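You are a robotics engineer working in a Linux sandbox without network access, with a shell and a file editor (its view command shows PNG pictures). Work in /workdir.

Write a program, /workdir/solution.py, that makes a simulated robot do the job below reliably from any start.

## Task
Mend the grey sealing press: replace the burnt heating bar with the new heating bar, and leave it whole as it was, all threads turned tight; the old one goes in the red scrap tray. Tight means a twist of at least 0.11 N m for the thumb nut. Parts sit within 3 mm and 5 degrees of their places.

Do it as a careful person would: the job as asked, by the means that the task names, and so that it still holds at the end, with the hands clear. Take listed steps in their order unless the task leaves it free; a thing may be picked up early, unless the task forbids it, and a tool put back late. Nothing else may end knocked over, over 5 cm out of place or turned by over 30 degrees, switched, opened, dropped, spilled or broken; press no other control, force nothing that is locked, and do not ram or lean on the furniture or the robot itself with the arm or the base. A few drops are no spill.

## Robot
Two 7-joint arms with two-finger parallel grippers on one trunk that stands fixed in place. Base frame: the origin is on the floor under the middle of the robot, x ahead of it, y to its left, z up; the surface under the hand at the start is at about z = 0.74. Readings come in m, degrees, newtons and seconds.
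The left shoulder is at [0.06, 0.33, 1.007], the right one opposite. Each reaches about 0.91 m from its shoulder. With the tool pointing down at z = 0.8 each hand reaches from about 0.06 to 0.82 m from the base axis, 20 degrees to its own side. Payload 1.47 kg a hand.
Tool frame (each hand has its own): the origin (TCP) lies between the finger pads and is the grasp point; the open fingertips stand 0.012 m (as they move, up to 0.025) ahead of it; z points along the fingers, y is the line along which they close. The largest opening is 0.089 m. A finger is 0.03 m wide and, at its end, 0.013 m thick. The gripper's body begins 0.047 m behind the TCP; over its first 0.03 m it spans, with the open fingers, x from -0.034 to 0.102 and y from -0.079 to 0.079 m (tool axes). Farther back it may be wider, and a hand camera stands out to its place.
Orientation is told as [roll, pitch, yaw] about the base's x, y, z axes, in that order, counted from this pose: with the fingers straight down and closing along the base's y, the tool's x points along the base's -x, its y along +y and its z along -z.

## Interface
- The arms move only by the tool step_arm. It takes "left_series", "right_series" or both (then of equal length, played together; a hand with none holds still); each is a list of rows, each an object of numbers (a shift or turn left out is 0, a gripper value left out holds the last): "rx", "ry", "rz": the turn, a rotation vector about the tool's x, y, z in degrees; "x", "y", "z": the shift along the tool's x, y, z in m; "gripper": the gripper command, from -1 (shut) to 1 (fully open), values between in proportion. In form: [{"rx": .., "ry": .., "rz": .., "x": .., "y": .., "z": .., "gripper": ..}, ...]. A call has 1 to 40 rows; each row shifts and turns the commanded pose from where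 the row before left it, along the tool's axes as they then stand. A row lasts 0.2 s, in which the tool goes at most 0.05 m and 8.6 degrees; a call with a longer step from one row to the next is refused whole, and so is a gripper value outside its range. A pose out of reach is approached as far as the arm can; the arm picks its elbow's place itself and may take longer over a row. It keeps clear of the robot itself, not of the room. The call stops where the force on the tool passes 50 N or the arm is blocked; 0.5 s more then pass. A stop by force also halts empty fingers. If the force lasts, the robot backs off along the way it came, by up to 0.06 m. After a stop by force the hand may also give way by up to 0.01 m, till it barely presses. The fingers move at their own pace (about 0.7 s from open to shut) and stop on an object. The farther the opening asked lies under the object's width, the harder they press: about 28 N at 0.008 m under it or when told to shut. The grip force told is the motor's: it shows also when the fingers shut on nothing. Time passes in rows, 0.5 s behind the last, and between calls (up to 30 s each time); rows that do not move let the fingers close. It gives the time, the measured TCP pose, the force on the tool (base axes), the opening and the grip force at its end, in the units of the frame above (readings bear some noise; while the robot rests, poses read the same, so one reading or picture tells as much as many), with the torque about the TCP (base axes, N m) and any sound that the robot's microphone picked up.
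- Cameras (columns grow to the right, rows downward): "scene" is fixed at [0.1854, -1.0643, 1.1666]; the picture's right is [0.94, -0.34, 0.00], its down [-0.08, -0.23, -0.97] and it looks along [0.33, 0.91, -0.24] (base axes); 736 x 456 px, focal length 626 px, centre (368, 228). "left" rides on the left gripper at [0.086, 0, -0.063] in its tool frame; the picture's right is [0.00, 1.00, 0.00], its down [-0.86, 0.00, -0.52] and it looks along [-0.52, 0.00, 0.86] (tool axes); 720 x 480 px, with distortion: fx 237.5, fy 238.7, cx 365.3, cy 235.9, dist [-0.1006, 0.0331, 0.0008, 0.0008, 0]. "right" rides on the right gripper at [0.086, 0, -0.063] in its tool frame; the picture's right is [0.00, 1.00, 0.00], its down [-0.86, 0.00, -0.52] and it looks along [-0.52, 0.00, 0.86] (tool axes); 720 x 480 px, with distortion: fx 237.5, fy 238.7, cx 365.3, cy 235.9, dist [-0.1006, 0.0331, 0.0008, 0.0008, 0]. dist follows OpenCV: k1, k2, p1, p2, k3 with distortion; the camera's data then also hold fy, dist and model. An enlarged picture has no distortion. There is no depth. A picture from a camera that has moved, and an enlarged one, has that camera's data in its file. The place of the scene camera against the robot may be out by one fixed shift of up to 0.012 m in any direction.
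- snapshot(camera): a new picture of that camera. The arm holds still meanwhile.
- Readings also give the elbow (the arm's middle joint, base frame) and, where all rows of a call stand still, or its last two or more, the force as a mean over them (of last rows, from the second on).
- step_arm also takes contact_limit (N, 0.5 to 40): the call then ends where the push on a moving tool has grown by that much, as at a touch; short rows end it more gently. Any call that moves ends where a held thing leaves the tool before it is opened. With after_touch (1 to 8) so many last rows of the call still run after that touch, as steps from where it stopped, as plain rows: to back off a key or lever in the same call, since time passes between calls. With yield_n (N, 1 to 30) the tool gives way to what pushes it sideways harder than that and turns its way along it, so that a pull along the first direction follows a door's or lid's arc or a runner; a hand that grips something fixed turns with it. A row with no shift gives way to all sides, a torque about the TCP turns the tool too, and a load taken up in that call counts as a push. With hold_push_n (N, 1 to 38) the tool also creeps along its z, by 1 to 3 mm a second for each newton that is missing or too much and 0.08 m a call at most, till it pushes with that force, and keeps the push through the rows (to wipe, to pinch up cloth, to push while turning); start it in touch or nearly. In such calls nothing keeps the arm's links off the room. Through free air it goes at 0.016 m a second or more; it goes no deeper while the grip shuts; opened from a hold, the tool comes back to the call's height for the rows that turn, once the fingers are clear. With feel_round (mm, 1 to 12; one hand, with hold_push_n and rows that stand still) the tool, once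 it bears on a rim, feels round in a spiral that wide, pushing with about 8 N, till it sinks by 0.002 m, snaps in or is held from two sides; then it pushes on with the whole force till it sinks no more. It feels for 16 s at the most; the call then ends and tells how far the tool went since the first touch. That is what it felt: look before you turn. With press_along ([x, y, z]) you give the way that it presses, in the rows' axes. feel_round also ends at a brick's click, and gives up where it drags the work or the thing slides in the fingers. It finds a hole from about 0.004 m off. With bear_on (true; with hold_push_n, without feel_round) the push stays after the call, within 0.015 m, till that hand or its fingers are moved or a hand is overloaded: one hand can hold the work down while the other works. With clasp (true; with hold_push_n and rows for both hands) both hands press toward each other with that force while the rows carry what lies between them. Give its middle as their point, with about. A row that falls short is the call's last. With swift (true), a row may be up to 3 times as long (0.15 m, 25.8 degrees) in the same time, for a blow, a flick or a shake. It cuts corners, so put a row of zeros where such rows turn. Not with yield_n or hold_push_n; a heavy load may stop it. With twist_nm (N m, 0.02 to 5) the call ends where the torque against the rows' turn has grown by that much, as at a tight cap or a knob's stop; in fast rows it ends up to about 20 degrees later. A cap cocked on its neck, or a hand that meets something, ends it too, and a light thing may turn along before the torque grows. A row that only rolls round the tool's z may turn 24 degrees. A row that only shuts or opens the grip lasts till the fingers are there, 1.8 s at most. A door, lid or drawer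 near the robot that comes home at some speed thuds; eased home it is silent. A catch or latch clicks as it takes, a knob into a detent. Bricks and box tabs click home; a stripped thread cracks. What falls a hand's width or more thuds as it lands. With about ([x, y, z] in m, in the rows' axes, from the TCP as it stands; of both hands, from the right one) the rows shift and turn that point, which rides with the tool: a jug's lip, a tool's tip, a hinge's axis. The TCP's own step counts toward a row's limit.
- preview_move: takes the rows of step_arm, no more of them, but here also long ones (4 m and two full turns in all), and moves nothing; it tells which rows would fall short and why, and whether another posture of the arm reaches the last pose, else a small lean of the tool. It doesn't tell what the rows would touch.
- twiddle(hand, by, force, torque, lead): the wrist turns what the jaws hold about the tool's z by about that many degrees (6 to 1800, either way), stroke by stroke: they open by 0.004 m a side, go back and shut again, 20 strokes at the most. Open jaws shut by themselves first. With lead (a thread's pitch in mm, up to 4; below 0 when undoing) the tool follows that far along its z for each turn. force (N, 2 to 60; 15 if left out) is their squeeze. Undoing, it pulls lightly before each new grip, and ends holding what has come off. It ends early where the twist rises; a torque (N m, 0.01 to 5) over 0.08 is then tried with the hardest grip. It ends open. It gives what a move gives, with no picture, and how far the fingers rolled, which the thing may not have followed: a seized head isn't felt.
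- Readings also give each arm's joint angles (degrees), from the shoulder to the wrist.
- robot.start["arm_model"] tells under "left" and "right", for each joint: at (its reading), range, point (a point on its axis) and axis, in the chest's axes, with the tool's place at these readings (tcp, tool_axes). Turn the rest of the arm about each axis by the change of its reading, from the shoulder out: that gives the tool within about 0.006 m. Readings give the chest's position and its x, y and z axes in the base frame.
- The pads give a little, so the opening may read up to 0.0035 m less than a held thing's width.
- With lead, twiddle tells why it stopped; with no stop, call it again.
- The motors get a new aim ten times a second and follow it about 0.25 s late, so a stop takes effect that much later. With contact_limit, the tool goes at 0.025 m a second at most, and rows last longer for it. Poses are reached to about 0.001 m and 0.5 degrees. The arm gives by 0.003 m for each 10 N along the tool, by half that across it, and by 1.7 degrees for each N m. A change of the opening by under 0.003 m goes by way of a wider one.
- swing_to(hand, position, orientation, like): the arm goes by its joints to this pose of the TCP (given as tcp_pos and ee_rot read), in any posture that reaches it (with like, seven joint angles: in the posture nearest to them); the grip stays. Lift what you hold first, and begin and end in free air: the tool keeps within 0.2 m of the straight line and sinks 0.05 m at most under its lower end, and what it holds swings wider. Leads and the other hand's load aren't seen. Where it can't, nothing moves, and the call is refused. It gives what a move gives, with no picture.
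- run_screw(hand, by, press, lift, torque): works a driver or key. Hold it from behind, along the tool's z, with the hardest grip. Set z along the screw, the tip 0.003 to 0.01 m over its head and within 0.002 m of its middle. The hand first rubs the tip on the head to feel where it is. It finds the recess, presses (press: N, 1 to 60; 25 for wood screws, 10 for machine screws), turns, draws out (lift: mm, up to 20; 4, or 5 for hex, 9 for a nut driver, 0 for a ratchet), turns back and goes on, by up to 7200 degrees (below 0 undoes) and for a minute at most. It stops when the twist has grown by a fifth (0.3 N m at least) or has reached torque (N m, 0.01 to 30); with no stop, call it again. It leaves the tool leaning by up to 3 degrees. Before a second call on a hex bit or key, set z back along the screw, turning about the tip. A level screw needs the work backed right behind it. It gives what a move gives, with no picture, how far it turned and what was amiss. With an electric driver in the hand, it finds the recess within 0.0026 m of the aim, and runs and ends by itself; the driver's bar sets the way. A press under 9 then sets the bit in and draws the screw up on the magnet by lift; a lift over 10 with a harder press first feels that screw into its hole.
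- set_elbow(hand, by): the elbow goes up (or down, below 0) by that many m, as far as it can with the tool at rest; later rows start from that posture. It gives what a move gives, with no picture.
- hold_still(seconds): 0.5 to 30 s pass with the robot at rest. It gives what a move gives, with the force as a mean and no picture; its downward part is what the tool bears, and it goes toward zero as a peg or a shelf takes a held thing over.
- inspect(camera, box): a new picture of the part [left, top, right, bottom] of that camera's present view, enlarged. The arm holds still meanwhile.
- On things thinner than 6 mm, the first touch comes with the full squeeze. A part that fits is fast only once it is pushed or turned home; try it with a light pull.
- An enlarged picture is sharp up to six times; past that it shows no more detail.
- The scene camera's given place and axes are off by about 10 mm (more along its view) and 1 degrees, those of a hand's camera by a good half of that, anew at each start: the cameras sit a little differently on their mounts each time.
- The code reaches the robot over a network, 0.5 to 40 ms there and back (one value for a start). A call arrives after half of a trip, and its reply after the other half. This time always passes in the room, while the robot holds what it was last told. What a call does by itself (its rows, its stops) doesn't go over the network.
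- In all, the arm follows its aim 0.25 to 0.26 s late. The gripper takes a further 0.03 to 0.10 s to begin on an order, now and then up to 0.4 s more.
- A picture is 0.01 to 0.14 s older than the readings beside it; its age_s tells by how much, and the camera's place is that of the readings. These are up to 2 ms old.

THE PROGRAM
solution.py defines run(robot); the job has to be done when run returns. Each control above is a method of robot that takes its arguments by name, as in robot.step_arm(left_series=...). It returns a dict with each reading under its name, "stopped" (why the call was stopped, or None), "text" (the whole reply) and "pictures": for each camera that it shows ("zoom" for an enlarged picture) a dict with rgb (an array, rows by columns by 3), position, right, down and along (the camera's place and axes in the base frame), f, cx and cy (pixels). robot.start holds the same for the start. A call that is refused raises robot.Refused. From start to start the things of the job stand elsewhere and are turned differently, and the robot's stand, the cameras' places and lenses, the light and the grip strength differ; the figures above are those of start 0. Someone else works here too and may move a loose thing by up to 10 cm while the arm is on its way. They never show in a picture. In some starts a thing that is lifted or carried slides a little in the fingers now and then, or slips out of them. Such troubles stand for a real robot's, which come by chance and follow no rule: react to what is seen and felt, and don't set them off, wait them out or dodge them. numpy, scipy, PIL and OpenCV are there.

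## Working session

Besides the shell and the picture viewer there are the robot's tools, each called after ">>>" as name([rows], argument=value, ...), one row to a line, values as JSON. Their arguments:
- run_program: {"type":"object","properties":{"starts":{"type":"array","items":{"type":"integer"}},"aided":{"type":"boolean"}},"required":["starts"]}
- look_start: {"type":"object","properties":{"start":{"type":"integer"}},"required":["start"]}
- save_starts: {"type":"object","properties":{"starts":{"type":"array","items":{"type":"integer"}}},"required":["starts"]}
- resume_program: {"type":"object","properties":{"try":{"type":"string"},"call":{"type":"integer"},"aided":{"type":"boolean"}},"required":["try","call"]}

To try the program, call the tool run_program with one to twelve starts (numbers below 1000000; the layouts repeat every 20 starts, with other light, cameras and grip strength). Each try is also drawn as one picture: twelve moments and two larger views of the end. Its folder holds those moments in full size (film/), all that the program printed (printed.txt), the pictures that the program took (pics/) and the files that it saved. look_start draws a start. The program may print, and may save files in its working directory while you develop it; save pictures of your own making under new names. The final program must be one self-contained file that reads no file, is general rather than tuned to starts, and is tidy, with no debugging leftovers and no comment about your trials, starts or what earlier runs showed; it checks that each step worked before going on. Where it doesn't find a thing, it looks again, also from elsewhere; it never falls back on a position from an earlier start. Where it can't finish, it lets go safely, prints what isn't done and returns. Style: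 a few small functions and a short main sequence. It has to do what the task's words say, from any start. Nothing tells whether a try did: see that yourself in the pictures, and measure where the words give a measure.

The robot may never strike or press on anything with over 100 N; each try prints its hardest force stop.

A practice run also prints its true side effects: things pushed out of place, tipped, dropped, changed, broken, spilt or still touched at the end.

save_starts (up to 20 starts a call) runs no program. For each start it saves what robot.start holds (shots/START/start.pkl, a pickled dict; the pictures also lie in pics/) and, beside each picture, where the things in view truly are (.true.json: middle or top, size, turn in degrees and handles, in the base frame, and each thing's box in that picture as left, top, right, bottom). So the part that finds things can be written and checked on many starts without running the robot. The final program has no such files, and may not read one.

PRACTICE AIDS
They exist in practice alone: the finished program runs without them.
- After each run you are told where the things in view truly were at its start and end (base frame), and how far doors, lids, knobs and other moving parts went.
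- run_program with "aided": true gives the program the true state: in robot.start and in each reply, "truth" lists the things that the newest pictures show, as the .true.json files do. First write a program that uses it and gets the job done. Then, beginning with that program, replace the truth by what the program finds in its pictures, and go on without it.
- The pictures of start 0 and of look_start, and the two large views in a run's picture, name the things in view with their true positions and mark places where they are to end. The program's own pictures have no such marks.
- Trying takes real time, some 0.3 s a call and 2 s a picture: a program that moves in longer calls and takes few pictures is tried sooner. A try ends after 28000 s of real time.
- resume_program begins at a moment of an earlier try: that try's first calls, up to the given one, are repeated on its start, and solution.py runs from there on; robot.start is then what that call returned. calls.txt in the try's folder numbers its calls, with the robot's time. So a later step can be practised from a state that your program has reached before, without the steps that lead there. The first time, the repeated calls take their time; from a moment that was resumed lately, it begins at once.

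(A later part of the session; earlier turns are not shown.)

>>> run_program(starts=[0,1,2,3,4,5,6,7,8,9,10,11], aided=true)

```text
start 0: the program ran to its end; ended at 81 s after 82 calls; force stops 0; side effects: none; picture: runs/015_start0/film.png
truly, at the start (base frame, m): grey press body middle [0.619, 0.068, 0.789], turned -82.0 degrees; new heating bar middle [0.484, 0.02, 0.756], turned -79.0 degrees; cloth cover middle [0.626, 0.049, 0.798], turned -82.0 degrees; press arm middle [0.624, 0.064, 0.827], turned -82.0 degrees; thumb nut middle [0.609, 0.164, 0.803], turned -82.0 degrees; thumb nut middle [0.643, -0.066, 0.803], turned -82.0 degrees; scrap tray top [0.567, -0.23, 0.744], turned 178.0 degrees; yellow sample cone middle [0.437, 0.315, 0.806], turned -90.0 degrees; blue sample cone middle [0.513, 0.315, 0.806], turned -90.0 degrees; red sample cone middle [0.589, 0.315, 0.806], turned -90.0 degrees; cone carrier middle [0.551, 0.315, 0.782], turned -90.0 degrees; green sample cone middle [0.665, 0.315, 0.806], turned -90.0 degrees; red scrap tray middle [0.567, -0.23, 0.751], turned 178.0 degrees; card rest middle [0.484, 0.02, 0.746], turned -79.0 degrees; toothpick pot middle [0.426, 0.47, 0.769], turned -90.0 degrees; stand plinth middle [0.587, 0.53, 0.752], turned -90.0 degrees
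truly, at the end (base frame, m): grey press body middle [0.619, 0.068, 0.789], turned -82.0 degrees; new heating bar middle [0.484, 0.02, 0.756], turned -79.0 degrees; cloth cover middle [0.626, 0.049, 0.798], turned -82.0 degrees; press arm middle [0.624, 0.064, 0.827], turned -82.0 degrees; thumb nut middle [0.609, 0.164, 0.803], turned -82.0 degrees; thumb nut middle [0.643, -0.066, 0.803], turned -82.0 degrees; scrap tray top [0.567, -0.23, 0.744], turned 178.0 degrees; yellow sample cone middle [0.437, 0.315, 0.806], turned -90.0 degrees; blue sample cone middle [0.513, 0.315, 0.806], turned -90.0 degrees; toothpick pot middle [0.426, 0.47, 0.769], turned -90.0 degrees; red sample cone middle [0.589, 0.315, 0.806], turned -90.0 degrees; green t-shirt middle [0.406, -0.585, 0.762]; cone carrier middle [0.551, 0.315, 0.782], turned -90.0 degrees; green sample cone middle [0.665, 0.315, 0.806], turned -90.0 degrees; stand plinth middle [0.587, 0.53, 0.752], turned -90.0 degrees; red scrap tray middle [0.567, -0.23, 0.751], turned 178.0 degrees

start 1: the program ran to its end; ended at 78 s after 80 calls; force stops 0; side effects: none; picture: runs/015_start1/film.png
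truly, at the start (base frame, m): grey press body middle [0.537, 0.101, 0.789], turned -77.0 degrees; new heating bar middle [0.385, 0.078, 0.756], turned -96.0 degrees; cloth cover middle [0.546, 0.083, 0.798], turned -77.0 degrees; press arm middle [0.542, 0.097, 0.827], turned -77.0 degrees; thumb nut middle [0.52, 0.196, 0.803], turned -77.0 degrees; thumb nut middle [0.572, -0.03, 0.803], turned -77.0 degrees; scrap tray top [0.496, -0.171, 0.744], turned 162.0 degrees; yellow sample cone middle [0.387, 0.365, 0.806], turned -90.0 degrees; blue sample cone middle [0.463, 0.365, 0.806], turned -90.0 degrees; red scrap tray middle [0.496, -0.171, 0.751], turned 162.0 degrees; red sample cone middle [0.539, 0.365, 0.806], turned -90.0 degrees; cone carrier middle [0.501, 0.365, 0.782], turned -90.0 degrees; card rest middle [0.385, 0.078, 0.746], turned -96.0 degrees; green sample cone middle [0.615, 0.365, 0.806], turned -90.0 degrees; leaflet middle [0.789, -0.05, 0.873], turned -93.0 degrees; toothpick pot middle [0.376, 0.52, 0.769], turned -90.0 degrees
truly, at the end (base frame, m): grey press body middle [0.537, 0.101, 0.789], turned -77.0 degrees; new heating bar middle [0.385, 0.078, 0.756], turned -96.0 degrees; cloth cover middle [0.546, 0.083, 0.798], turned -77.0 degrees; press arm middle [0.542, 0.097, 0.827], turned -77.0 degrees; thumb nut middle [0.52, 0.196, 0.803], turned -77.0 degrees; thumb nut middle [0.572, -0.03, 0.803], turned -77.0 degrees; scrap tray top [0.496, -0.171, 0.744], turned 162.0 degrees; yellow sample cone middle [0.387, 0.365, 0.806], turned -90.0 degrees; blue sample cone middle [0.463, 0.365, 0.806], turned -90.0 degrees; red sample cone middle [0.539, 0.365, 0.806], turned -90.0 degrees; toothpick pot middle [0.376, 0.52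, 0.769], turned -90.0 degrees; cone carrier middle [0.501, 0.365, 0.782], turned -90.0 degrees; green t-shirt middle [0.356, -0.535, 0.762]; green sample cone middle [0.615, 0.365, 0.806], turned -90.0 degrees; stand plinth middle [0.537, 0.58, 0.752], turned -90.0 degrees; red checked tea towel middle [0.593, -0.517, 0.759]

start 2: the program ran to its end; ended at 48 s after 52 calls; force stops 0; side effects: none; picture: runs/015_start2/film.png
truly, at the start (base frame, m): grey press body middle [0.614, -0.05, 0.789], turned -105.0 degrees; new heating bar middle [0.47, 0.267, 0.756], turned -112.0 degrees; cloth cover middle [0.613, -0.07, 0.798], turned -105.0 degrees; press arm middle [0.617, -0.056, 0.827], turned -105.0 degrees; thumb nut middle [0.643, 0.042, 0.803], turned -105.0 degrees; thumb nut middle [0.582, -0.182, 0.803], turned -105.0 degrees; scrap tray top [0.46, -0.033, 0.744], turned -87.0 degrees; card rest middle [0.47, 0.267, 0.746], turned -112.0 degrees; yellow sample cone middle [0.437, 0.415, 0.806], turned -90.0 degrees; blue sample cone middle [0.513, 0.415, 0.806], turned -90.0 degrees; red scrap tray middle [0.46, -0.033, 0.751], turned -87.0 degrees; red sample cone middle [0.589, 0.415, 0.806], turned -90.0 degrees; green t-shirt middle [0.406, -0.485, 0.762]; cone carrier middle [0.551, 0.415, 0.782], turned -90.0 degrees; green sample cone middle [0.665, 0.415, 0.806], turned -90.0 degrees; leaflet middle [0.821, 0.084, 0.873], turned -90.0 degrees
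truly, at the end (base frame, m): grey press body middle [0.614, -0.05, 0.789], turned -105.0 degrees; new heating bar middle [0.47, 0.267, 0.756], turned -112.0 degrees; cloth cover middle [0.613, -0.07, 0.798], turned -105.0 degrees; press arm middle [0.617, -0.056, 0.827], turned -105.0 degrees; thumb nut middle [0.643, 0.042, 0.803], turned -105.0 degrees; thumb nut middle [0.582, -0.182, 0.803], turned -105.0 degrees; scrap tray top [0.46, -0.033, 0.744], turned -87.0 degrees; yellow sample cone middle [0.437, 0.415, 0.806], turned -90.0 degrees; blue sample cone middle [0.513, 0.415, 0.806], turned -90.0 degrees; green t-shirt middle [0.406, -0.485, 0.762]; red sample cone middle [0.589, 0.415, 0.806], turned -90.0 degrees; cone carrier middle [0.551, 0.415, 0.782], turned -90.0 degrees; toothpick pot middle [0.426, 0.57, 0.769], turned -90.0 degrees; green sample cone middle [0.665, 0.415, 0.806], turned -90.0 degrees; card rest middle [0.47, 0.267, 0.746], turned -112.0 degrees; red checked tea towel middle [0.643, -0.467, 0.759]

start 3: the program ran to its end; ended at 77 s after 80 calls; force stops 0; side effects: none; picture: runs/015_start3/film.png
truly, at the start (base frame, m): grey press body middle [0.615, -0.041, 0.789], turned -88.0 degrees; new heating bar middle [0.474, 0.069, 0.756], turned -62.0 degrees; cloth cover middle [0.619, -0.061, 0.798], turned -88.0 degrees; press arm middle [0.619, -0.046, 0.827], turned -88.0 degrees; thumb nut middle [0.616, 0.055, 0.803], turned -88.0 degrees; thumb nut middle [0.623, -0.177, 0.803], turned -88.0 degrees; scrap tray top [0.442, -0.162, 0.744], turned -59.0 degrees; yellow sample cone middle [0.387, 0.315, 0.806], turned -90.0 degrees; blue sample cone middle [0.463, 0.315, 0.806], turned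 -90.0 degrees; card rest middle [0.474, 0.069, 0.746], turned -62.0 degrees; red scrap tray middle [0.442, -0.162, 0.751], turned -59.0 degrees; red sample cone middle [0.539, 0.315, 0.806], turned -90.0 degrees; cone carrier middle [0.501, 0.315, 0.782], turned -90.0 degrees; green sample cone middle [0.615, 0.315, 0.806], turned -90.0 degrees
truly, at the end (base frame, m): grey press body middle [0.615, -0.041, 0.789], turned -88.0 degrees; new heating bar middle [0.474, 0.069, 0.756], turned -62.0 degrees; cloth cover middle [0.619, -0.061, 0.798], turned -88.0 degrees; press arm middle [0.619, -0.046, 0.827], turned -88.0 degrees; thumb nut middle [0.616, 0.055, 0.803], turned -88.0 degrees; thumb nut middle [0.623, -0.177, 0.803], turned -88.0 degrees; scrap tray top [0.442, -0.162, 0.744], turned -59.0 degrees; yellow sample cone middle [0.387, 0.315, 0.806], turned -90.0 degrees; blue sample cone middle [0.463, 0.315, 0.806], turned -90.0 degrees; red sample cone middle [0.539, 0.315, 0.806], turned -90.0 degrees; toothpick pot middle [0.376, 0.47, 0.769], turned -90.0 degrees; cone carrier middle [0.501, 0.315, 0.782], turned -90.0 degrees; green t-shirt middle [0.356, -0.585, 0.762]; green sample cone middle [0.615, 0.315, 0.806], turned -90.0 degrees; stand plinth middle [0.537, 0.53, 0.752], turned -90.0 degrees; red checked tea towel middle [0.593, -0.567, 0.759]

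start 4: the program crashed; ended at 76 s after 79 calls; force stops 0; side effects: none; picture: runs/015_start4/film.png
truly, at the start (base frame, m): grey press body middle [0.612, 0.032, 0.789], turned -88.0 degrees; new heating bar middle [0.491, 0.153, 0.756], turned -75.0 degrees; cloth cover middle [0.616, 0.012, 0.798], turned -88.0 degrees; press arm middle [0.616, 0.027, 0.827], turned -88.0 degrees; thumb nut middle [0.612, 0.128, 0.803], turned -88.0 degrees; thumb nut middle [0.621, -0.104, 0.803], turned -88.0 degrees; scrap tray top [0.434, -0.154, 0.744], turned -90.0 degrees; yellow sample cone middle [0.437, 0.315, 0.806], turned -90.0 degrees; red scrap tray middle [0.434, -0.154, 0.751], turned -90.0 degrees; blue sample cone middle [0.513, 0.315, 0.806], turned -90.0 degrees; leaflet middle [0.84, -0.043, 0.873], turned -92.0 degrees; red checked tea towel middle [0.643, -0.567, 0.759]; card rest middle [0.491, 0.153, 0.746], turned -75.0 degrees; red sample cone middle [0.589, 0.315, 0.806], turned -90.0 degrees; cone carrier middle [0.551, 0.315, 0.782], turned -90.0 degrees; green t-shirt middle [0.406, -0.585, 0.762]
truly, at the end (base frame, m): grey press body middle [0.612, 0.032, 0.789], turned -88.0 degrees; new heating bar middle [0.491, 0.153, 0.756], turned -75.0 degrees; cloth cover middle [0.616, 0.012, 0.798], turned -88.0 degrees; press arm middle [0.616, 0.027, 0.827], turned -88.0 degrees; thumb nut middle [0.612, 0.128, 0.803], turned -88.0 degrees; thumb nut middle [0.621, -0.104, 0.803], turned -88.0 degrees; scrap tray top [0.434, -0.154, 0.744], turned -90.0 degrees; blue sample cone middle [0.513, 0.315, 0.806], turned -90.0 degrees; yellow sample cone middle [0.437, 0.315, 0.806], turned -90.0 degrees; red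 sample cone middle [0.589, 0.315, 0.806], turned -90.0 degrees; card rest middle [0.491, 0.153, 0.746], turned -75.0 degrees; cone carrier middle [0.551, 0.315, 0.782], turned -90.0 degrees; green sample cone middle [0.665, 0.315, 0.806], turned -90.0 degrees; toothpick pot middle [0.426, 0.47, 0.769], turned -90.0 degrees; stand plinth middle [0.587, 0.53, 0.752], turned -90.0 degrees; red scrap tray middle [0.434, -0.154, 0.751], turned -90.0 degrees
Traceback (most recent call last):
  File "solution.py", line 316, in run
    h.withdraw()
    ~~~~~~~~~~^^
  File "solution.py", line 256, in withdraw
    self.travel(pose(0.38, 0.42 * self.sign, 1.08, 30 * self.sign))
    ~~~~~~~~~~~^^^^^^^^^^^^^^^^^^^^^^^^^^^^^^^^^^^^^^^^^^^^^^^^^^^^
  File "solution.py", line 251, in travel
    self.go(station, pace)
    ~~~~~~~^^^^^^^^^^^^^^^
  File "solution.py", line 221, in go
    raise Trouble(f"the {self.side} hand fell short: {stopped or 'out of reach'}")
<run_path>.Trouble: the right hand fell short: out of reach

start 5: the program ran to its end; ended at 46 s after 52 calls; force stops 0; side effects: none; picture: runs/015_start5/film.png
truly, at the start (base frame, m): grey press body middle [0.61, 0.109, 0.789], turned -75.0 degrees; new heating bar middle [0.449, 0.296, 0.756], turned -111.0 degrees; cloth cover middle [0.619, 0.091, 0.798], turned -75.0 degrees; press arm middle [0.616, 0.106, 0.827], turned -75.0 degrees; thumb nut middle [0.589, 0.203, 0.803], turned -75.0 degrees; thumb nut middle [0.65, -0.021, 0.803], turned -75.0 degrees; scrap tray top [0.436, -0.018, 0.744], turned -101.0 degrees; red scrap tray middle [0.436, -0.018, 0.751], turned -101.0 degrees; yellow sample cone middle [0.437, 0.465, 0.806], turned -90.0 degrees; blue sample cone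 middle [0.513, 0.465, 0.806], turned -90.0 degrees; card rest middle [0.449, 0.296, 0.746], turned -111.0 degrees; red sample cone middle [0.589, 0.465, 0.806], turned -90.0 degrees; cone carrier middle [0.551, 0.465, 0.782], turned -90.0 degrees; green sample cone middle [0.665, 0.465, 0.806], turned -90.0 degrees; green t-shirt middle [0.406, -0.435, 0.762]
truly, at the end (base frame, m): grey press body middle [0.61, 0.109, 0.789], turned -75.0 degrees; new heating bar middle [0.449, 0.296, 0.756], turned -111.0 degrees; cloth cover middle [0.619, 0.091, 0.798], turned -75.0 degrees; press arm middle [0.616, 0.106, 0.827], turned -75.0 degrees; thumb nut middle [0.589, 0.203, 0.803], turned -75.0 degrees; thumb nut middle [0.65, -0.021, 0.803], turned -75.0 degrees; scrap tray top [0.436, -0.018, 0.744], turned -101.0 degrees; yellow sample cone middle [0.437, 0.465, 0.806], turned -90.0 degrees; blue sample cone middle [0.513, 0.465, 0.806], turned -90.0 degrees; green t-shirt middle [0.406, -0.435, 0.762]; cone carrier middle [0.551, 0.465, 0.782], turned -90.0 degrees; card rest middle [0.449, 0.296, 0.746], turned -111.0 degrees; toothpick pot middle [0.426, 0.62, 0.769], turned -90.0 degrees; red checked tea towel middle [0.643, -0.417, 0.759]

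start 6: the program ran to its end; ended at 46 s after 53 calls; force stops 0; side effects: none; picture: runs/015_start6/film.png
truly, at the start (base frame, m): grey press body middle [0.608, 0.064, 0.789], turned -93.0 degrees; new heating bar middle [0.493, 0.186, 0.756], turned -89.0 degrees; cloth cover middle [0.611, 0.044, 0.798], turned -93.0 degrees; press arm middle [0.612, 0.059, 0.827], turned -93.0 degrees; thumb nut middle [0.616, 0.16, 0.803], turned -93.0 degrees; thumb nut middle [0.606, -0.072, 0.803], turned -93.0 degrees; scrap tray top [0.486, -0.091, 0.744], turned -88.0 degrees; yellow sample cone middle [0.487, 0.415, 0.806], turned -90.0 degrees; red scrap tray middle [0.486, -0.091, 0.751], turned -88.0 degrees; card rest middle [0.493, 0.186, 0.746], turned -89.0 degrees; blue sample cone middle [0.563, 0.415, 0.806], turned -90.0 degrees; red sample cone middle [0.639, 0.415, 0.806], turned -90.0 degrees; cone carrier middle [0.601, 0.415, 0.782], turned -90.0 degrees; green sample cone middle [0.715, 0.415, 0.806], turned -90.0 degrees; green t-shirt middle [0.456, -0.485, 0.762]
truly, at the end (base frame, m): grey press body middle [0.608, 0.064, 0.789], turned -93.0 degrees; new heating bar middle [0.493, 0.186, 0.756], turned -89.0 degrees; cloth cover middle [0.611, 0.044, 0.798], turned -93.0 degrees; press arm middle [0.612, 0.059, 0.827], turned -93.0 degrees; thumb nut middle [0.616, 0.16, 0.803], turned -93.0 degrees; thumb nut middle [0.606, -0.072, 0.803], turned -93.0 degrees; scrap tray top [0.486, -0.091, 0.744], turned -88.0 degrees; yellow sample cone middle [0.487, 0.415, 0.806], turned -90.0 degrees; blue sample cone middle [0.563, 0.415, 0.806], turned -90.0 degrees; green t-shirt middle [0.456, -0.485, 0.762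]; toothpick pot middle [0.476, 0.57, 0.769], turned -90.0 degrees; red sample cone middle [0.639, 0.415, 0.806], turned -90.0 degrees; cone carrier middle [0.601, 0.415, 0.782], turned -90.0 degrees; card rest middle [0.493, 0.186, 0.746], turned -89.0 degrees

start 7: the program crashed; ended at 68 s after 77 calls; force stops 0; side effects: none; picture: runs/015_start7/film.png
truly, at the start (base frame, m): grey press body middle [0.557, 0.016, 0.789], turned -91.0 degrees; new heating bar middle [0.408, 0.205, 0.756], turned -121.0 degrees; cloth cover middle [0.56, -0.004, 0.798], turned -91.0 degrees; press arm middle [0.561, 0.011, 0.827], turned -91.0 degrees; thumb nut middle [0.563, 0.112, 0.803], turned -91.0 degrees; thumb nut middle [0.557, -0.12, 0.803], turned -91.0 degrees; scrap tray top [0.416, -0.105, 0.744], turned -102.0 degrees; blue sample cone middle [0.463, 0.365, 0.806], turned -90.0 degrees; yellow sample cone middle [0.387, 0.365, 0.806], turned -90.0 degrees; card rest middle [0.408, 0.205, 0.746], turned -121.0 degrees; red sample cone middle [0.539, 0.365, 0.806], turned -90.0 degrees; cone carrier middle [0.501, 0.365, 0.782], turned -90.0 degrees; green sample cone middle [0.615, 0.365, 0.806], turned -90.0 degrees; red scrap tray middle [0.416, -0.105, 0.751], turned -102.0 degrees; leaflet middle [0.753, 0.017, 0.873], turned -87.0 degrees; toothpick pot middle [0.376, 0.52, 0.769], turned -90.0 degrees
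truly, at the end (base frame, m): grey press body middle [0.557, 0.016, 0.789], turned -91.0 degrees; new heating bar middle [0.408, 0.205, 0.756], turned -121.0 degrees; cloth cover middle [0.56, -0.004, 0.798], turned -91.0 degrees; press arm middle [0.561, 0.011, 0.827], turned -91.0 degrees; thumb nut middle [0.563, 0.112, 0.803], turned -91.0 degrees; thumb nut middle [0.557, -0.12, 0.803], turned -91.0 degrees; scrap tray top [0.416, -0.105, 0.744], turned -102.0 degrees; yellow sample cone middle [0.387, 0.365, 0.806], turned -90.0 degrees; blue sample cone middle [0.463, 0.365, 0.806], turned -90.0 degrees; red sample cone middle [0.539, 0.365, 0.806], turned -90.0 degrees; card rest middle [0.408, 0.205, 0.746], turned -121.0 degrees; cone carrier middle [0.501, 0.365, 0.782], turned -90.0 degrees; green sample cone middle [0.615, 0.365, 0.806], turned -90.0 degrees; toothpick pot middle [0.376, 0.52, 0.769], turned -90.0 degrees; stand plinth middle [0.537, 0.58, 0.752], turned -90.0 degrees; red scrap tray middle [0.416, -0.105, 0.751], turned -102.0 degrees
Traceback (most recent call last):
  File "solution.py", line 316, in run
    h.withdraw()
    ~~~~~~~~~~^^
  File "solution.py", line 256, in withdraw
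    self.travel(pose(0.38, 0.42 * self.sign, 1.08, 30 * self.sign))
    ~~~~~~~~~~~^^^^^^^^^^^^^^^^^^^^^^^^^^^^^^^^^^^^^^^^^^^^^^^^^^^^
  File "solution.py", line 251, in travel
    self.go(station, pace)
    ~~~~~~~^^^^^^^^^^^^^^^
  File "solution.py", line 221, in go
    raise Trouble(f"the {self.side} hand fell short: {stopped or 'out of reach'}")
<run_path>.Trouble: the right hand fell short: out of reach

start 8: the program ran to its end; ended at 45 s after 52 calls; force stops 0; side effects: none; picture: runs/015_start8/film.png
truly, at the start (base frame, m): grey press body middle [0.594, 0.074, 0.789], turned -75.0 degrees; new heating bar middle [0.433, 0.285, 0.756], turned -112.0 degrees; cloth cover middle [0.603, 0.056, 0.798], turned -75.0 degrees; press arm middle [0.599, 0.071, 0.827], turned -75.0 degrees; thumb nut middle [0.573, 0.168, 0.803], turned -75.0 degrees; thumb nut middle [0.633, -0.056, 0.803], turned -75.0 degrees; scrap tray top [0.432, 0.001, 0.744], turned -98.0 degrees; yellow sample cone middle [0.437, 0.465, 0.806], turned -90.0 degrees; blue sample cone middle [0.513, 0.465, 0.806], turned -90.0 degrees; card rest middle [0.433, 0.285, 0.746], turned -112.0 degrees; red sample cone middle [0.589, 0.465, 0.806], turned -90.0 degrees; cone carrier middle [0.551, 0.465, 0.782], turned -90.0 degrees; green sample cone middle [0.665, 0.465, 0.806], turned -90.0 degrees; red scrap tray middle [0.432, 0.001, 0.751], turned -98.0 degrees; toothpick pot middle [0.426, 0.62, 0.769], turned -90.0 degrees; green t-shirt middle [0.406, -0.435, 0.762]
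truly, at the end (base frame, m): grey press body middle [0.594, 0.074, 0.789], turned -75.0 degrees; new heating bar middle [0.433, 0.285, 0.756], turned -112.0 degrees; cloth cover middle [0.603, 0.056, 0.798], turned -75.0 degrees; press arm middle [0.599, 0.071, 0.827], turned -75.0 degrees; thumb nut middle [0.573, 0.168, 0.803], turned -75.0 degrees; thumb nut middle [0.633, -0.056, 0.803], turned -75.0 degrees; scrap tray top [0.432, 0.001, 0.744], turned -98.0 degrees; yellow sample cone middle [0.437, 0.465, 0.806], turned -90.0 degrees; blue sample cone middle [0.513, 0.465, 0.806], turned -90.0 degrees; green t-shirt middle [0.406, -0.435, 0.762]; red sample cone middle [0.589, 0.465, 0.806], turned -90.0 degrees; cone carrier middle [0.551, 0.465, 0.782], turned -90.0 degrees; card rest middle [0.433, 0.285, 0.746], turned -112.0 degrees; toothpick pot middle [0.426, 0.62, 0.769], turned -90.0 degrees; green sample cone middle [0.665, 0.465, 0.806], turned -90.0 degrees; red checked tea towel middle [0.643, -0.417, 0.759]

start 9: the program ran to its end; ended at 47 s after 52 calls; force stops 0; side effects: none; picture: runs/015_start9/film.png
truly, at the start (base frame, m): grey press body middle [0.625, 0.0, 0.789], turned -72.0 degrees; new heating bar middle [0.46, 0.223, 0.756], turned -79.0 degrees; cloth cover middle [0.635, -0.018, 0.798], turned -72.0 degrees; press arm middle [0.631, -0.004, 0.827], turned -72.0 degrees; thumb nut middle [0.599, 0.092, 0.803], turned -72.0 degrees; thumb nut middle [0.672, -0.128, 0.803], turned -72.0 degrees; scrap tray top [0.464, -0.042, 0.744], turned -91.0 degrees; card rest middle [0.46, 0.223, 0.746], turned -79.0 degrees; yellow sample cone middle [0.437, 0.415, 0.806], turned -90.0 degrees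; blue sample cone middle [0.513, 0.415, 0.806], turned -90.0 degrees; red sample cone middle [0.589, 0.415, 0.806], turned -90.0 degrees; red scrap tray middle [0.464, -0.042, 0.751], turned -91.0 degrees; cone carrier middle [0.551, 0.415, 0.782], turned -90.0 degrees; green sample cone middle [0.665, 0.415, 0.806], turned -90.0 degrees
truly, at the end (base frame, m): grey press body middle [0.625, 0.0, 0.789], turned -72.0 degrees; new heating bar middle [0.46, 0.223, 0.756], turned -79.0 degrees; cloth cover middle [0.635, -0.018, 0.798], turned -72.0 degrees; press arm middle [0.631, -0.004, 0.827], turned -72.0 degrees; thumb nut middle [0.599, 0.092, 0.803], turned -72.0 degrees; thumb nut middle [0.672, -0.128, 0.803], turned -72.0 degrees; scrap tray top [0.464, -0.042, 0.744], turned -91.0 degrees; yellow sample cone middle [0.437, 0.415, 0.806], turned -90.0 degrees; blue sample cone middle [0.513, 0.415, 0.806], turned -90.0 degrees; green t-shirt middle [0.406, -0.485, 0.762]; red sample cone middle [0.589, 0.415, 0.806], turned -90.0 degrees; cone carrier middle [0.551, 0.415, 0.782], turned -90.0 degrees; toothpick pot middle [0.426, 0.57, 0.769], turned -90.0 degrees; green sample cone middle [0.665, 0.415, 0.806], turned -90.0 degrees; card rest middle [0.46, 0.223, 0.746], turned -79.0 degrees; red checked tea towel middle [0.643, -0.467, 0.759]

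start 10: the program ran to its end; ended at 80 s after 80 calls; force stops 0; side effects: none; picture: runs/015_start10/film.png
truly, at the start (base frame, m): grey press body middle [0.541, -0.009, 0.789], turned -88.0 degrees; new heating bar middle [0.378, 0.194, 0.756], turned -103.0 degrees; cloth cover middle [0.545, -0.029, 0.798], turned -88.0 degrees; press arm middle [0.545, -0.014, 0.827], turned -88.0 degrees; thumb nut middle [0.542, 0.087, 0.803], turned -88.0 degrees; thumb nut middle [0.548, -0.145, 0.803], turned -88.0 degrees; scrap tray top [0.399, -0.106, 0.744], turned -82.0 degrees; red scrap tray middle [0.399, -0.106, 0.751], turned -82.0 degrees; blue sample cone middle [0.463, 0.365, 0.806], turned -90.0 degrees; yellow sample cone middle [0.387, 0.365, 0.806], turned -90.0 degrees; red sample cone middle [0.539, 0.365, 0.806], turned -90.0 degrees; card rest middle [0.378, 0.194, 0.746], turned -103.0 degrees; cone carrier middle [0.501, 0.365, 0.782], turned -90.0 degrees; green sample cone middle [0.615, 0.365, 0.806], turned -90.0 degrees; leaflet middle [0.749, -0.009, 0.873], turned -79.0 degrees
truly, at the end (base frame, m): grey press body middle [0.541, -0.009, 0.789], turned -88.0 degrees; new heating bar middle [0.378, 0.194, 0.756], turned -103.0 degrees; cloth cover middle [0.545, -0.029, 0.798], turned -88.0 degrees; press arm middle [0.545, -0.014, 0.827], turned -88.0 degrees; thumb nut middle [0.542, 0.087, 0.803], turned -88.0 degrees; thumb nut middle [0.548, -0.145, 0.803], turned -88.0 degrees; scrap tray top [0.399, -0.106, 0.744], turned -82.0 degrees; yellow sample cone middle [0.387, 0.365, 0.806], turned -90.0 degrees; blue sample cone middle [0.463, 0.365, 0.806], turned -90.0 degrees; red sample cone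 middle [0.539, 0.365, 0.806], turned -90.0 degrees; toothpick pot middle [0.376, 0.52, 0.769], turned -90.0 degrees; cone carrier middle [0.501, 0.365, 0.782], turned -90.0 degrees; green t-shirt middle [0.356, -0.535, 0.762]; green sample cone middle [0.615, 0.365, 0.806], turned -90.0 degrees; red checked tea towel middle [0.593, -0.517, 0.759]; stand plinth middle [0.537, 0.58, 0.752], turned -90.0 degrees

start 11: the program crashed; ended at 71 s after 77 calls; force stops 0; side effects: none; picture: runs/015_start11/film.png
truly, at the start (base frame, m): grey press body middle [0.576, -0.085, 0.789], turned -74.0 degrees; new heating bar middle [0.4, 0.204, 0.756], turned -69.0 degrees; cloth cover middle [0.586, -0.103, 0.798], turned -74.0 degrees; press arm middle [0.581, -0.089, 0.827], turned -74.0 degrees; thumb nut middle [0.553, 0.008, 0.803], turned -74.0 degrees; thumb nut middle [0.618, -0.214, 0.803], turned -74.0 degrees; scrap tray top [0.388, -0.113, 0.744], turned -96.0 degrees; card rest middle [0.4, 0.204, 0.746], turned -69.0 degrees; yellow sample cone middle [0.387, 0.365, 0.806], turned -90.0 degrees; blue sample cone middle [0.463, 0.365, 0.806], turned -90.0 degrees; red scrap tray middle [0.388, -0.113, 0.751], turned -96.0 degrees; red sample cone middle [0.539, 0.365, 0.806], turned -90.0 degrees; cone carrier middle [0.501, 0.365, 0.782], turned -90.0 degrees; green t-shirt middle [0.356, -0.535, 0.762]; green sample cone middle [0.615, 0.365, 0.806], turned -90.0 degrees
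truly, at the end (base frame, m): grey press body middle [0.576, -0.085, 0.789], turned -74.0 degrees; new heating bar middle [0.4, 0.204, 0.756], turned -69.0 degrees; cloth cover middle [0.586, -0.103, 0.798], turned -74.0 degrees; press arm middle [0.581, -0.089, 0.827], turned -74.0 degrees; thumb nut middle [0.553, 0.008, 0.803], turned -74.0 degrees; thumb nut middle [0.618, -0.214, 0.803], turned -74.0 degrees; scrap tray top [0.388, -0.113, 0.744], turned -96.0 degrees; yellow sample cone middle [0.387, 0.365, 0.806], turned -90.0 degrees; blue sample cone middle [0.463, 0.365, 0.806], turned -90.0 degrees; red sample cone middle [0.539, 0.365, 0.806], turned -90.0 degrees; card rest middle [0.4, 0.204, 0.746], turned -69.0 degrees; cone carrier middle [0.501, 0.365, 0.782], turned -90.0 degrees; toothpick pot middle [0.376, 0.52, 0.769], turned -90.0 degrees; green sample cone middle [0.615, 0.365, 0.806], turned -90.0 degrees; stand plinth middle [0.537, 0.58, 0.752], turned -90.0 degrees
Traceback (most recent call last):
  File "solution.py", line 316, in run
    h.withdraw()
    ~~~~~~~~~~^^
  File "solution.py", line 256, in withdraw
    self.travel(pose(0.38, 0.42 * self.sign, 1.08, 30 * self.sign))
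    ~~~~~~~~~~~^^^^^^^^^^^^^^^^^^^^^^^^^^^^^^^^^^^^^^^^^^^^^^^^^^^^
  File "solution.py", line 251, in travel
    self.go(station, pace)
    ~~~~~~~^^^^^^^^^^^^^^^
  File "solution.py", line 221, in go
    raise Trouble(f"the {self.side} hand fell short: {stopped or 'out of reach'}")
<run_path>.Trouble: the right hand fell short: out of reach
```

```bash
cd /workdir && ls -la . src dev runs && cat src/a_geom.py src/b_view.py
```

```text
.:
total 9620
drwxr-xr-x  8 agent agent    4096 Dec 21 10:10 .
drwxr-xr-x 22 root  root     4096 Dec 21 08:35 ..
drwxr-xr-x  2 agent agent    4096 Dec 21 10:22 dev
-rwxr-xr-x  1 agent agent     265 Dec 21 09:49 lg.sh
-rw-r--r--  1 agent agent  337694 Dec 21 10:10 m.png
-rw-r--r--  1 agent agent 4722613 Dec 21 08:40 m_scene0.png
-rw-r--r--  1 agent agent 4723975 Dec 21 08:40 m_scene1.png
-rw-r--r--  1 agent agent     323 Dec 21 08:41 mont.py
drwxr-xr-x  2 agent agent    4096 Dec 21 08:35 pics
drwxr-xr-x 42 agent agent    4096 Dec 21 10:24 runs
drwxr-xr-x 22 agent agent    4096 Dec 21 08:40 shots
-rw-r--r--  1 agent agent   15541 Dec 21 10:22 solution.py
drwxr-xr-x  2 agent agent    4096 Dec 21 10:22 src
drwxr-xr-x  3 agent agent    4096 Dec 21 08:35 start0
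-rw-r--r--  1 agent agent     803 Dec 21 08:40 summ.py

dev:
total 33180
drwxr-xr-x 2 agent agent     4096 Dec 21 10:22 .
drwxr-xr-x 8 agent agent     4096 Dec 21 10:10 ..
-rw-r--r-- 1 agent agent     4113 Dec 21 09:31 ba.py
-rw-r--r-- 1 agent agent     1811 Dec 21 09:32 ba2.py
-rw-r--r-- 1 agent agent     1350 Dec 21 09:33 ba3.py
-rw-r--r-- 1 agent agent     2162 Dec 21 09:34 ba4.py
-rw-r--r-- 1 agent agent      640 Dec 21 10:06 ba5.py
-rw-r--r-- 1 agent agent      915 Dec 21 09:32 cal.pkl
-rw-r--r-- 1 agent agent      851 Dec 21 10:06 cal6.pkl
-rw-r--r-- 1 agent agent     1844 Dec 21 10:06 col.py
-rw-r--r-- 1 agent agent      811 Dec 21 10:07 col2.py
-rw-r--r-- 1 agent agent     1075 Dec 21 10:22 d1.py
-rw-r--r-- 1 agent agent     1336 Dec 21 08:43 e1.py
-rw-r--r-- 1 agent agent     2657 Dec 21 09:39 e10.py
-rw-r--r-- 1 agent agent     2967 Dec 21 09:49 e11.py
-rw-r--r-- 1 agent agent     2173 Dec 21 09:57 e12.py
-rw-r--r-- 1 agent agent     1156 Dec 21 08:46 e2.py
-rw-r--r-- 1 agent agent     1107 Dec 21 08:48 e3.py
-rw-r--r-- 1 agent agent     1382 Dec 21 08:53 e4.py
-rw-r--r-- 1 agent agent     1820 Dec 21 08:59 e5.py
-rw-r--r-- 1 agent agent      495 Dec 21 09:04 e6.py
-rw-r--r-- 1 agent agent     1867 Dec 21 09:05 e7.py
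-rw-r--r-- 1 agent agent     1740 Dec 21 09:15 e8.py
-rw-r--r-- 1 agent agent     2552 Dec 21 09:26 e9.py
-rw-r--r-- 1 agent agent   251508 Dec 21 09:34 eyes.pkl
-rw-r--r-- 1 agent agent 33334364 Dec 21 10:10 fing.pkl
-rw-r--r-- 1 agent agent      995 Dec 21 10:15 fingfit.pkl
-rw-r--r-- 1 agent agent     1406 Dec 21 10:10 fl.py
-rw-r--r-- 1 agent agent     2938 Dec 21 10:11 fl2.py
-rw-r--r-- 1 agent agent     2628 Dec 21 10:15 fl3.py
-rw-r--r-- 1 agent agent      716 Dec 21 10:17 fl4.py
-rw-r--r-- 1 agent agent     1679 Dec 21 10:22 hook.py
-rw-r--r-- 1 agent agent      661 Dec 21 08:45 o1.py
-rw-r--r-- 1 agent agent   240726 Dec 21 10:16 rays.pkl
-rw-r--r-- 1 agent agent     1686 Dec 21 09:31 vlib.py
-rw-r--r-- 1 agent agent     5100 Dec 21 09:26 xlib.py

runs:
total 168
drwxr-xr-x 42 agent agent 4096 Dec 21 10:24 .
drwxr-xr-x  8 agent agent 4096 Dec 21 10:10 ..
drwxr-xr-x  4 agent agent 4096 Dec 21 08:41 002_start3
drwxr-xr-x  4 agent agent 4096 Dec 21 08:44 003_start3
drwxr-xr-x  4 agent agent 4096 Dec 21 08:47 004_start3
drwxr-xr-x  4 agent agent 4096 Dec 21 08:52 005_start3
drwxr-xr-x  4 agent agent 4096 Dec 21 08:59 006_start3
drwxr-xr-x  4 agent agent 4096 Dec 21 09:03 007_start3
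drwxr-xr-x  4 agent agent 4096 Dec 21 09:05 008_start23
drwxr-xr-x  4 agent agent 4096 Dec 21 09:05 008_start3
drwxr-xr-x  4 agent agent 4096 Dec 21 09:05 008_start43
drwxr-xr-x  4 agent agent 4096 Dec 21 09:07 009_start23
drwxr-xr-x  4 agent agent 4096 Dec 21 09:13 009_start3
drwxr-xr-x  4 agent agent 4096 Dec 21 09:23 010_start3
drwxr-xr-x  4 agent agent 4096 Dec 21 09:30 011_start1
drwxr-xr-x  4 agent agent 4096 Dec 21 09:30 011_start12
drwxr-xr-x  4 agent agent 4096 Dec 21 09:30 011_start20
drwxr-xr-x  4 agent agent 4096 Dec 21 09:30 011_start3
drwxr-xr-x  4 agent agent 4096 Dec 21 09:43 012_start1
drwxr-xr-x  4 agent agent 4096 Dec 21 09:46 012_start3
drwxr-xr-x  4 agent agent 4096 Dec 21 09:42 012_start5
drwxr-xr-x  4 agent agent 4096 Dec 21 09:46 012_start6
drwxr-xr-x  4 agent agent 4096 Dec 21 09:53 013_start1
drwxr-xr-x  4 agent agent 4096 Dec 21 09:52 013_start3
drwxr-xr-x  4 agent agent 4096 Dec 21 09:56 013_start5
drwxr-xr-x  4 agent agent 4096 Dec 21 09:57 013_start6
drwxr-xr-x  4 agent agent 4096 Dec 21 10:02 014_start1
drwxr-xr-x  4 agent agent 4096 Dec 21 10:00 014_start3
drwxr-xr-x  4 agent agent 4096 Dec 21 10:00 014_start5
drwxr-xr-x  4 agent agent 4096 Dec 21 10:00 014_start6
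drwxr-xr-x  4 agent agent 4096 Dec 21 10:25 015_start0
drwxr-xr-x  4 agent agent 4096 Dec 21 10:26 015_start1
drwxr-xr-x  4 agent agent 4096 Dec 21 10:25 015_start10
drwxr-xr-x  4 agent agent 4096 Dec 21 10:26 015_start11
drwxr-xr-x  4 agent agent 4096 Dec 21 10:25 015_start2
drwxr-xr-x  4 agent agent 4096 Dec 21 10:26 015_start3
drwxr-xr-x  4 agent agent 4096 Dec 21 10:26 015_start4
drwxr-xr-x  4 agent agent 4096 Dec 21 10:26 015_start5
drwxr-xr-x  4 agent agent 4096 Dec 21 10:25 015_start6
drwxr-xr-x  4 agent agent 4096 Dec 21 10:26 015_start7
drwxr-xr-x  4 agent agent 4096 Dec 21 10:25 015_start8
drwxr-xr-x  4 agent agent 4096 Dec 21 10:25 015_start9

src:
total 28
drwxr-xr-x 2 agent agent 4096 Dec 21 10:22 .
drwxr-xr-x 8 agent agent 4096 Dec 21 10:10 ..
-rw-r--r-- 1 agent agent 1209 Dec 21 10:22 a_geom.py
-rw-r--r-- 1 agent agent 5381 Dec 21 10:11 b_view.py
-rw-r--r-- 1 agent agent 6197 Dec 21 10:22 d_hand.py
from dataclasses import dataclass

import cv2
import numpy as np
from scipy.spatial.transform import Rotation

UP = np.array([0.0, 0.0, 1.0])
TABLE = 0.74


# ---------------------------------------------------------------- poses (4 x 4 matrices)

def pose(x=0.0, y=0.0, z=0.0, yaw=0.0):
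    return rigid([x, y, z], Rotation.from_euler("z", yaw, degrees=True).as_matrix())


def rigid(position, axes):
    return np.vstack([np.column_stack([axes, position]), [0, 0, 0, 1]])


def nudge(step):
    """The pose for a shift and a rotation vector."""
    return rigid(step[:3], Rotation.from_rotvec(step[3:]).as_matrix())


def between(a, b):
    """The shift and rotation vector that lead from pose a to pose b, in a's axes."""
    change = np.linalg.inv(a) @ b
    return np.r_[change[:3, 3], Rotation.from_matrix(change[:3, :3]).as_rotvec()]


def carried(frame, points):
    return np.asarray(points) @ frame[:3, :3].T + frame[:3, 3]


def yaw_of(frame):
    return np.degrees(np.arctan2(frame[1, 0], frame[0, 0]))


def unit(vectors):
    return vectors / np.linalg.norm(vectors, axis=-1, keepdims=True)


def corners(xs, ys, zs):
    return np.array([(x, y, z) for x in xs for y in ys for z in zs], float)


# ---------------------------------------------------------------- pictures

SHADES = {  # each is 0 on the bare bench and near 1 on its material
    "brass": lambda r, g, b: (g - b) / np.clip(g, 0.3, 0.8) / 0.6,
    "cloth": lambda r, g, b: np.minimum((r - b) / (r + 0.1), 2 * (g - b) / (g + 0.1)) / 0.36,
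    "red": lambda r, g, b: (r - 1.3 * g) / (r + 0.1) / 0.35,
    "black": lambda r, g, b: (0.7 - np.maximum(r, g)) / 0.4,
    "green": lambda r, g, b: (g - r) / (g + 0.1) / 0.04,
    "dim": lambda r, g, b: (1.5 - g) / 1.5,
}


class View:
    """An undistorted picture, white-balanced on the bench, and its camera's pose."""

    def __init__(self, picture, camera, tint):
        self.rgb = (picture["rgb"] / tint).astype(np.float32)
        self.camera, self.eye = camera, camera[:3, 3]
        self.focal = picture["f"]
        self.centre = np.array([picture["cx"], picture["cy"]]) - 0.5
        self.clear = np.ones(self.rgb.shape[:2], np.float32)

    def pixels(self, points):
        local = carried(np.linalg.inv(self.camera), points)
        return (self.centre + self.focal * local[..., :2] / np.maximum(local[..., 2:], 1e-3)).astype(np.float32)

    def hide(self, points):
        cv2.fillConvexPoly(self.clear, cv2.convexHull(self.pixels(points).astype(np.int32)), 0)

    def colours(self, points):
        """The colours at a 2-D array of points, and which of these are in sight."""
        at = self.pixels(points)
        return cv2.remap(self.rgb, at, None, cv2.INTER_LINEAR), cv2.remap(self.clear, at, None, cv2.INTER_LINEAR) > 0.99

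    def shade(self, name, points):
        rgb, seen = self.colours(points)
        return np.clip(SHADES[name](*np.moveaxis(rgb, -1, 0)), 0, 1), seen


# ---------------------------------------------------------------- outlines and their fit to pictures

@dataclass
class Outline:
    """Points on an edge, run anticlockwise round a shade; wall is the height of the side below it."""
    shade: str
    points: np.ndarray
    tangents: np.ndarray
    wall: float = 0.0


def lines(shade, segments, wall=0.0, spacing=0.003):
    points, tangents = [], []
    for start, end in np.array(segments, float):
        count = int(np.clip(np.linalg.norm(end - start) / spacing, 4, 24))
        points += list(np.linspace(start, end, count))
        tangents += [unit(end - start)] * count
    return Outline(shade, np.array(points), np.array(tangents), wall)


def oblong(shade, back, front, half_width, z, wall=0.0, corner=0.003):
    ring = np.array([(back, -half_width, z), (front, -half_width, z), (front, half_width, z), (back, half_width, z)])
    sides = zip(ring, np.roll(ring, -1, axis=0))
    return lines(shade, [(a + corner * unit(b - a), b - corner * unit(b - a)) for a, b in sides], wall, 0.002)


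def circle(shade, x, radius, z, wall=0.0):
    angles = np.linspace(0, 2 * np.pi, 32, endpoint=False)
    spokes = np.column_stack([np.cos(angles), np.sin(angles), 0 * angles])
    return Outline(shade, [x, 0, z] + radius * spokes, np.cross(UP, spokes), wall)


def edges(outline, frame, view, reach):
    """Look across the outline for its edge: the points in sight, the ways across, the offsets, the contrasts."""
    points, tangents = carried(frame, outline.points), outline.tangents @ frame[:3, :3].T
    facing = np.sum(np.cross(tangents, frame[:3, 2]) * (view.eye - points), axis=1) > 0
    points = points - np.outer(facing * outline.wall, frame[:3, 2])
    across = unit(np.cross(points - view.eye, tangents))
    offsets = np.linspace(-1.5 * reach, 1.5 * reach, 61)
    profile, seen = view.shade(outline.shade, points[:, None] + offsets[:, None] * across[:, None])
    fall = cv2.filter2D(profile, -1, np.array([[1, 2, 2, 1, 0, -1, -2, -2, -1]]) / 6)[:, 10:-10]
    near = fall >= 0.7 * fall.max(axis=1, keepdims=True)
    near &= np.abs(np.arange(41) - fall.argmax(axis=1)[:, None]) < 8
    offset = np.sum(near * fall * offsets[10:-10], axis=1) / np.maximum(np.sum(near * fall, axis=1), 1e-6)
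    seen = seen[:, 10:-10].all(axis=1)
    return points[seen], across[seen], offset[seen], fall.max(axis=1)[seen]


def fit(outlines, views, start, freedom, reach):
    """Shift and turn a frame, by about its freedom (m, degrees), till its outlines lie on the edges.

    Returns the frame and the share of the outlines' visible points that then lie on an edge.
    """
    stiffness = 0.0003 / np.r_[freedom[:3], np.radians(freedom[3:])]
    frame, share = start, 0.0
    for reach in np.geomspace(reach, 0.001, 6):
        found = [edges(outline, frame, view, reach) for view in views for outline in outlines]
        points, across, offset, contrast = map(np.concatenate, zip(*found))
        if len(points) < 12:
            return frame, 0.0
        slopes = np.hstack([across @ frame[:3, :3], np.cross(points - frame[:3, 3], across) @ frame[:3, :3]])
        step = np.zeros(6)
        for scale in (1.0, 0.5, 0.25, 0.15, 0.15):
            miss = offset - slopes @ step
            weight = np.clip(contrast / 0.2, 0, 1) / (1 + (miss / (scale * reach)) ** 2)
            step = np.linalg.solve(slopes.T * weight @ slopes + np.diag(stiffness ** 2),
                                   slopes.T * weight @ offset - stiffness ** 2 * between(start, frame))
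        frame = frame @ nudge(step)
        share = np.mean((np.abs(offset - slopes @ step) < 0.0006) & (contrast > 0.05))
    return frame, share
```

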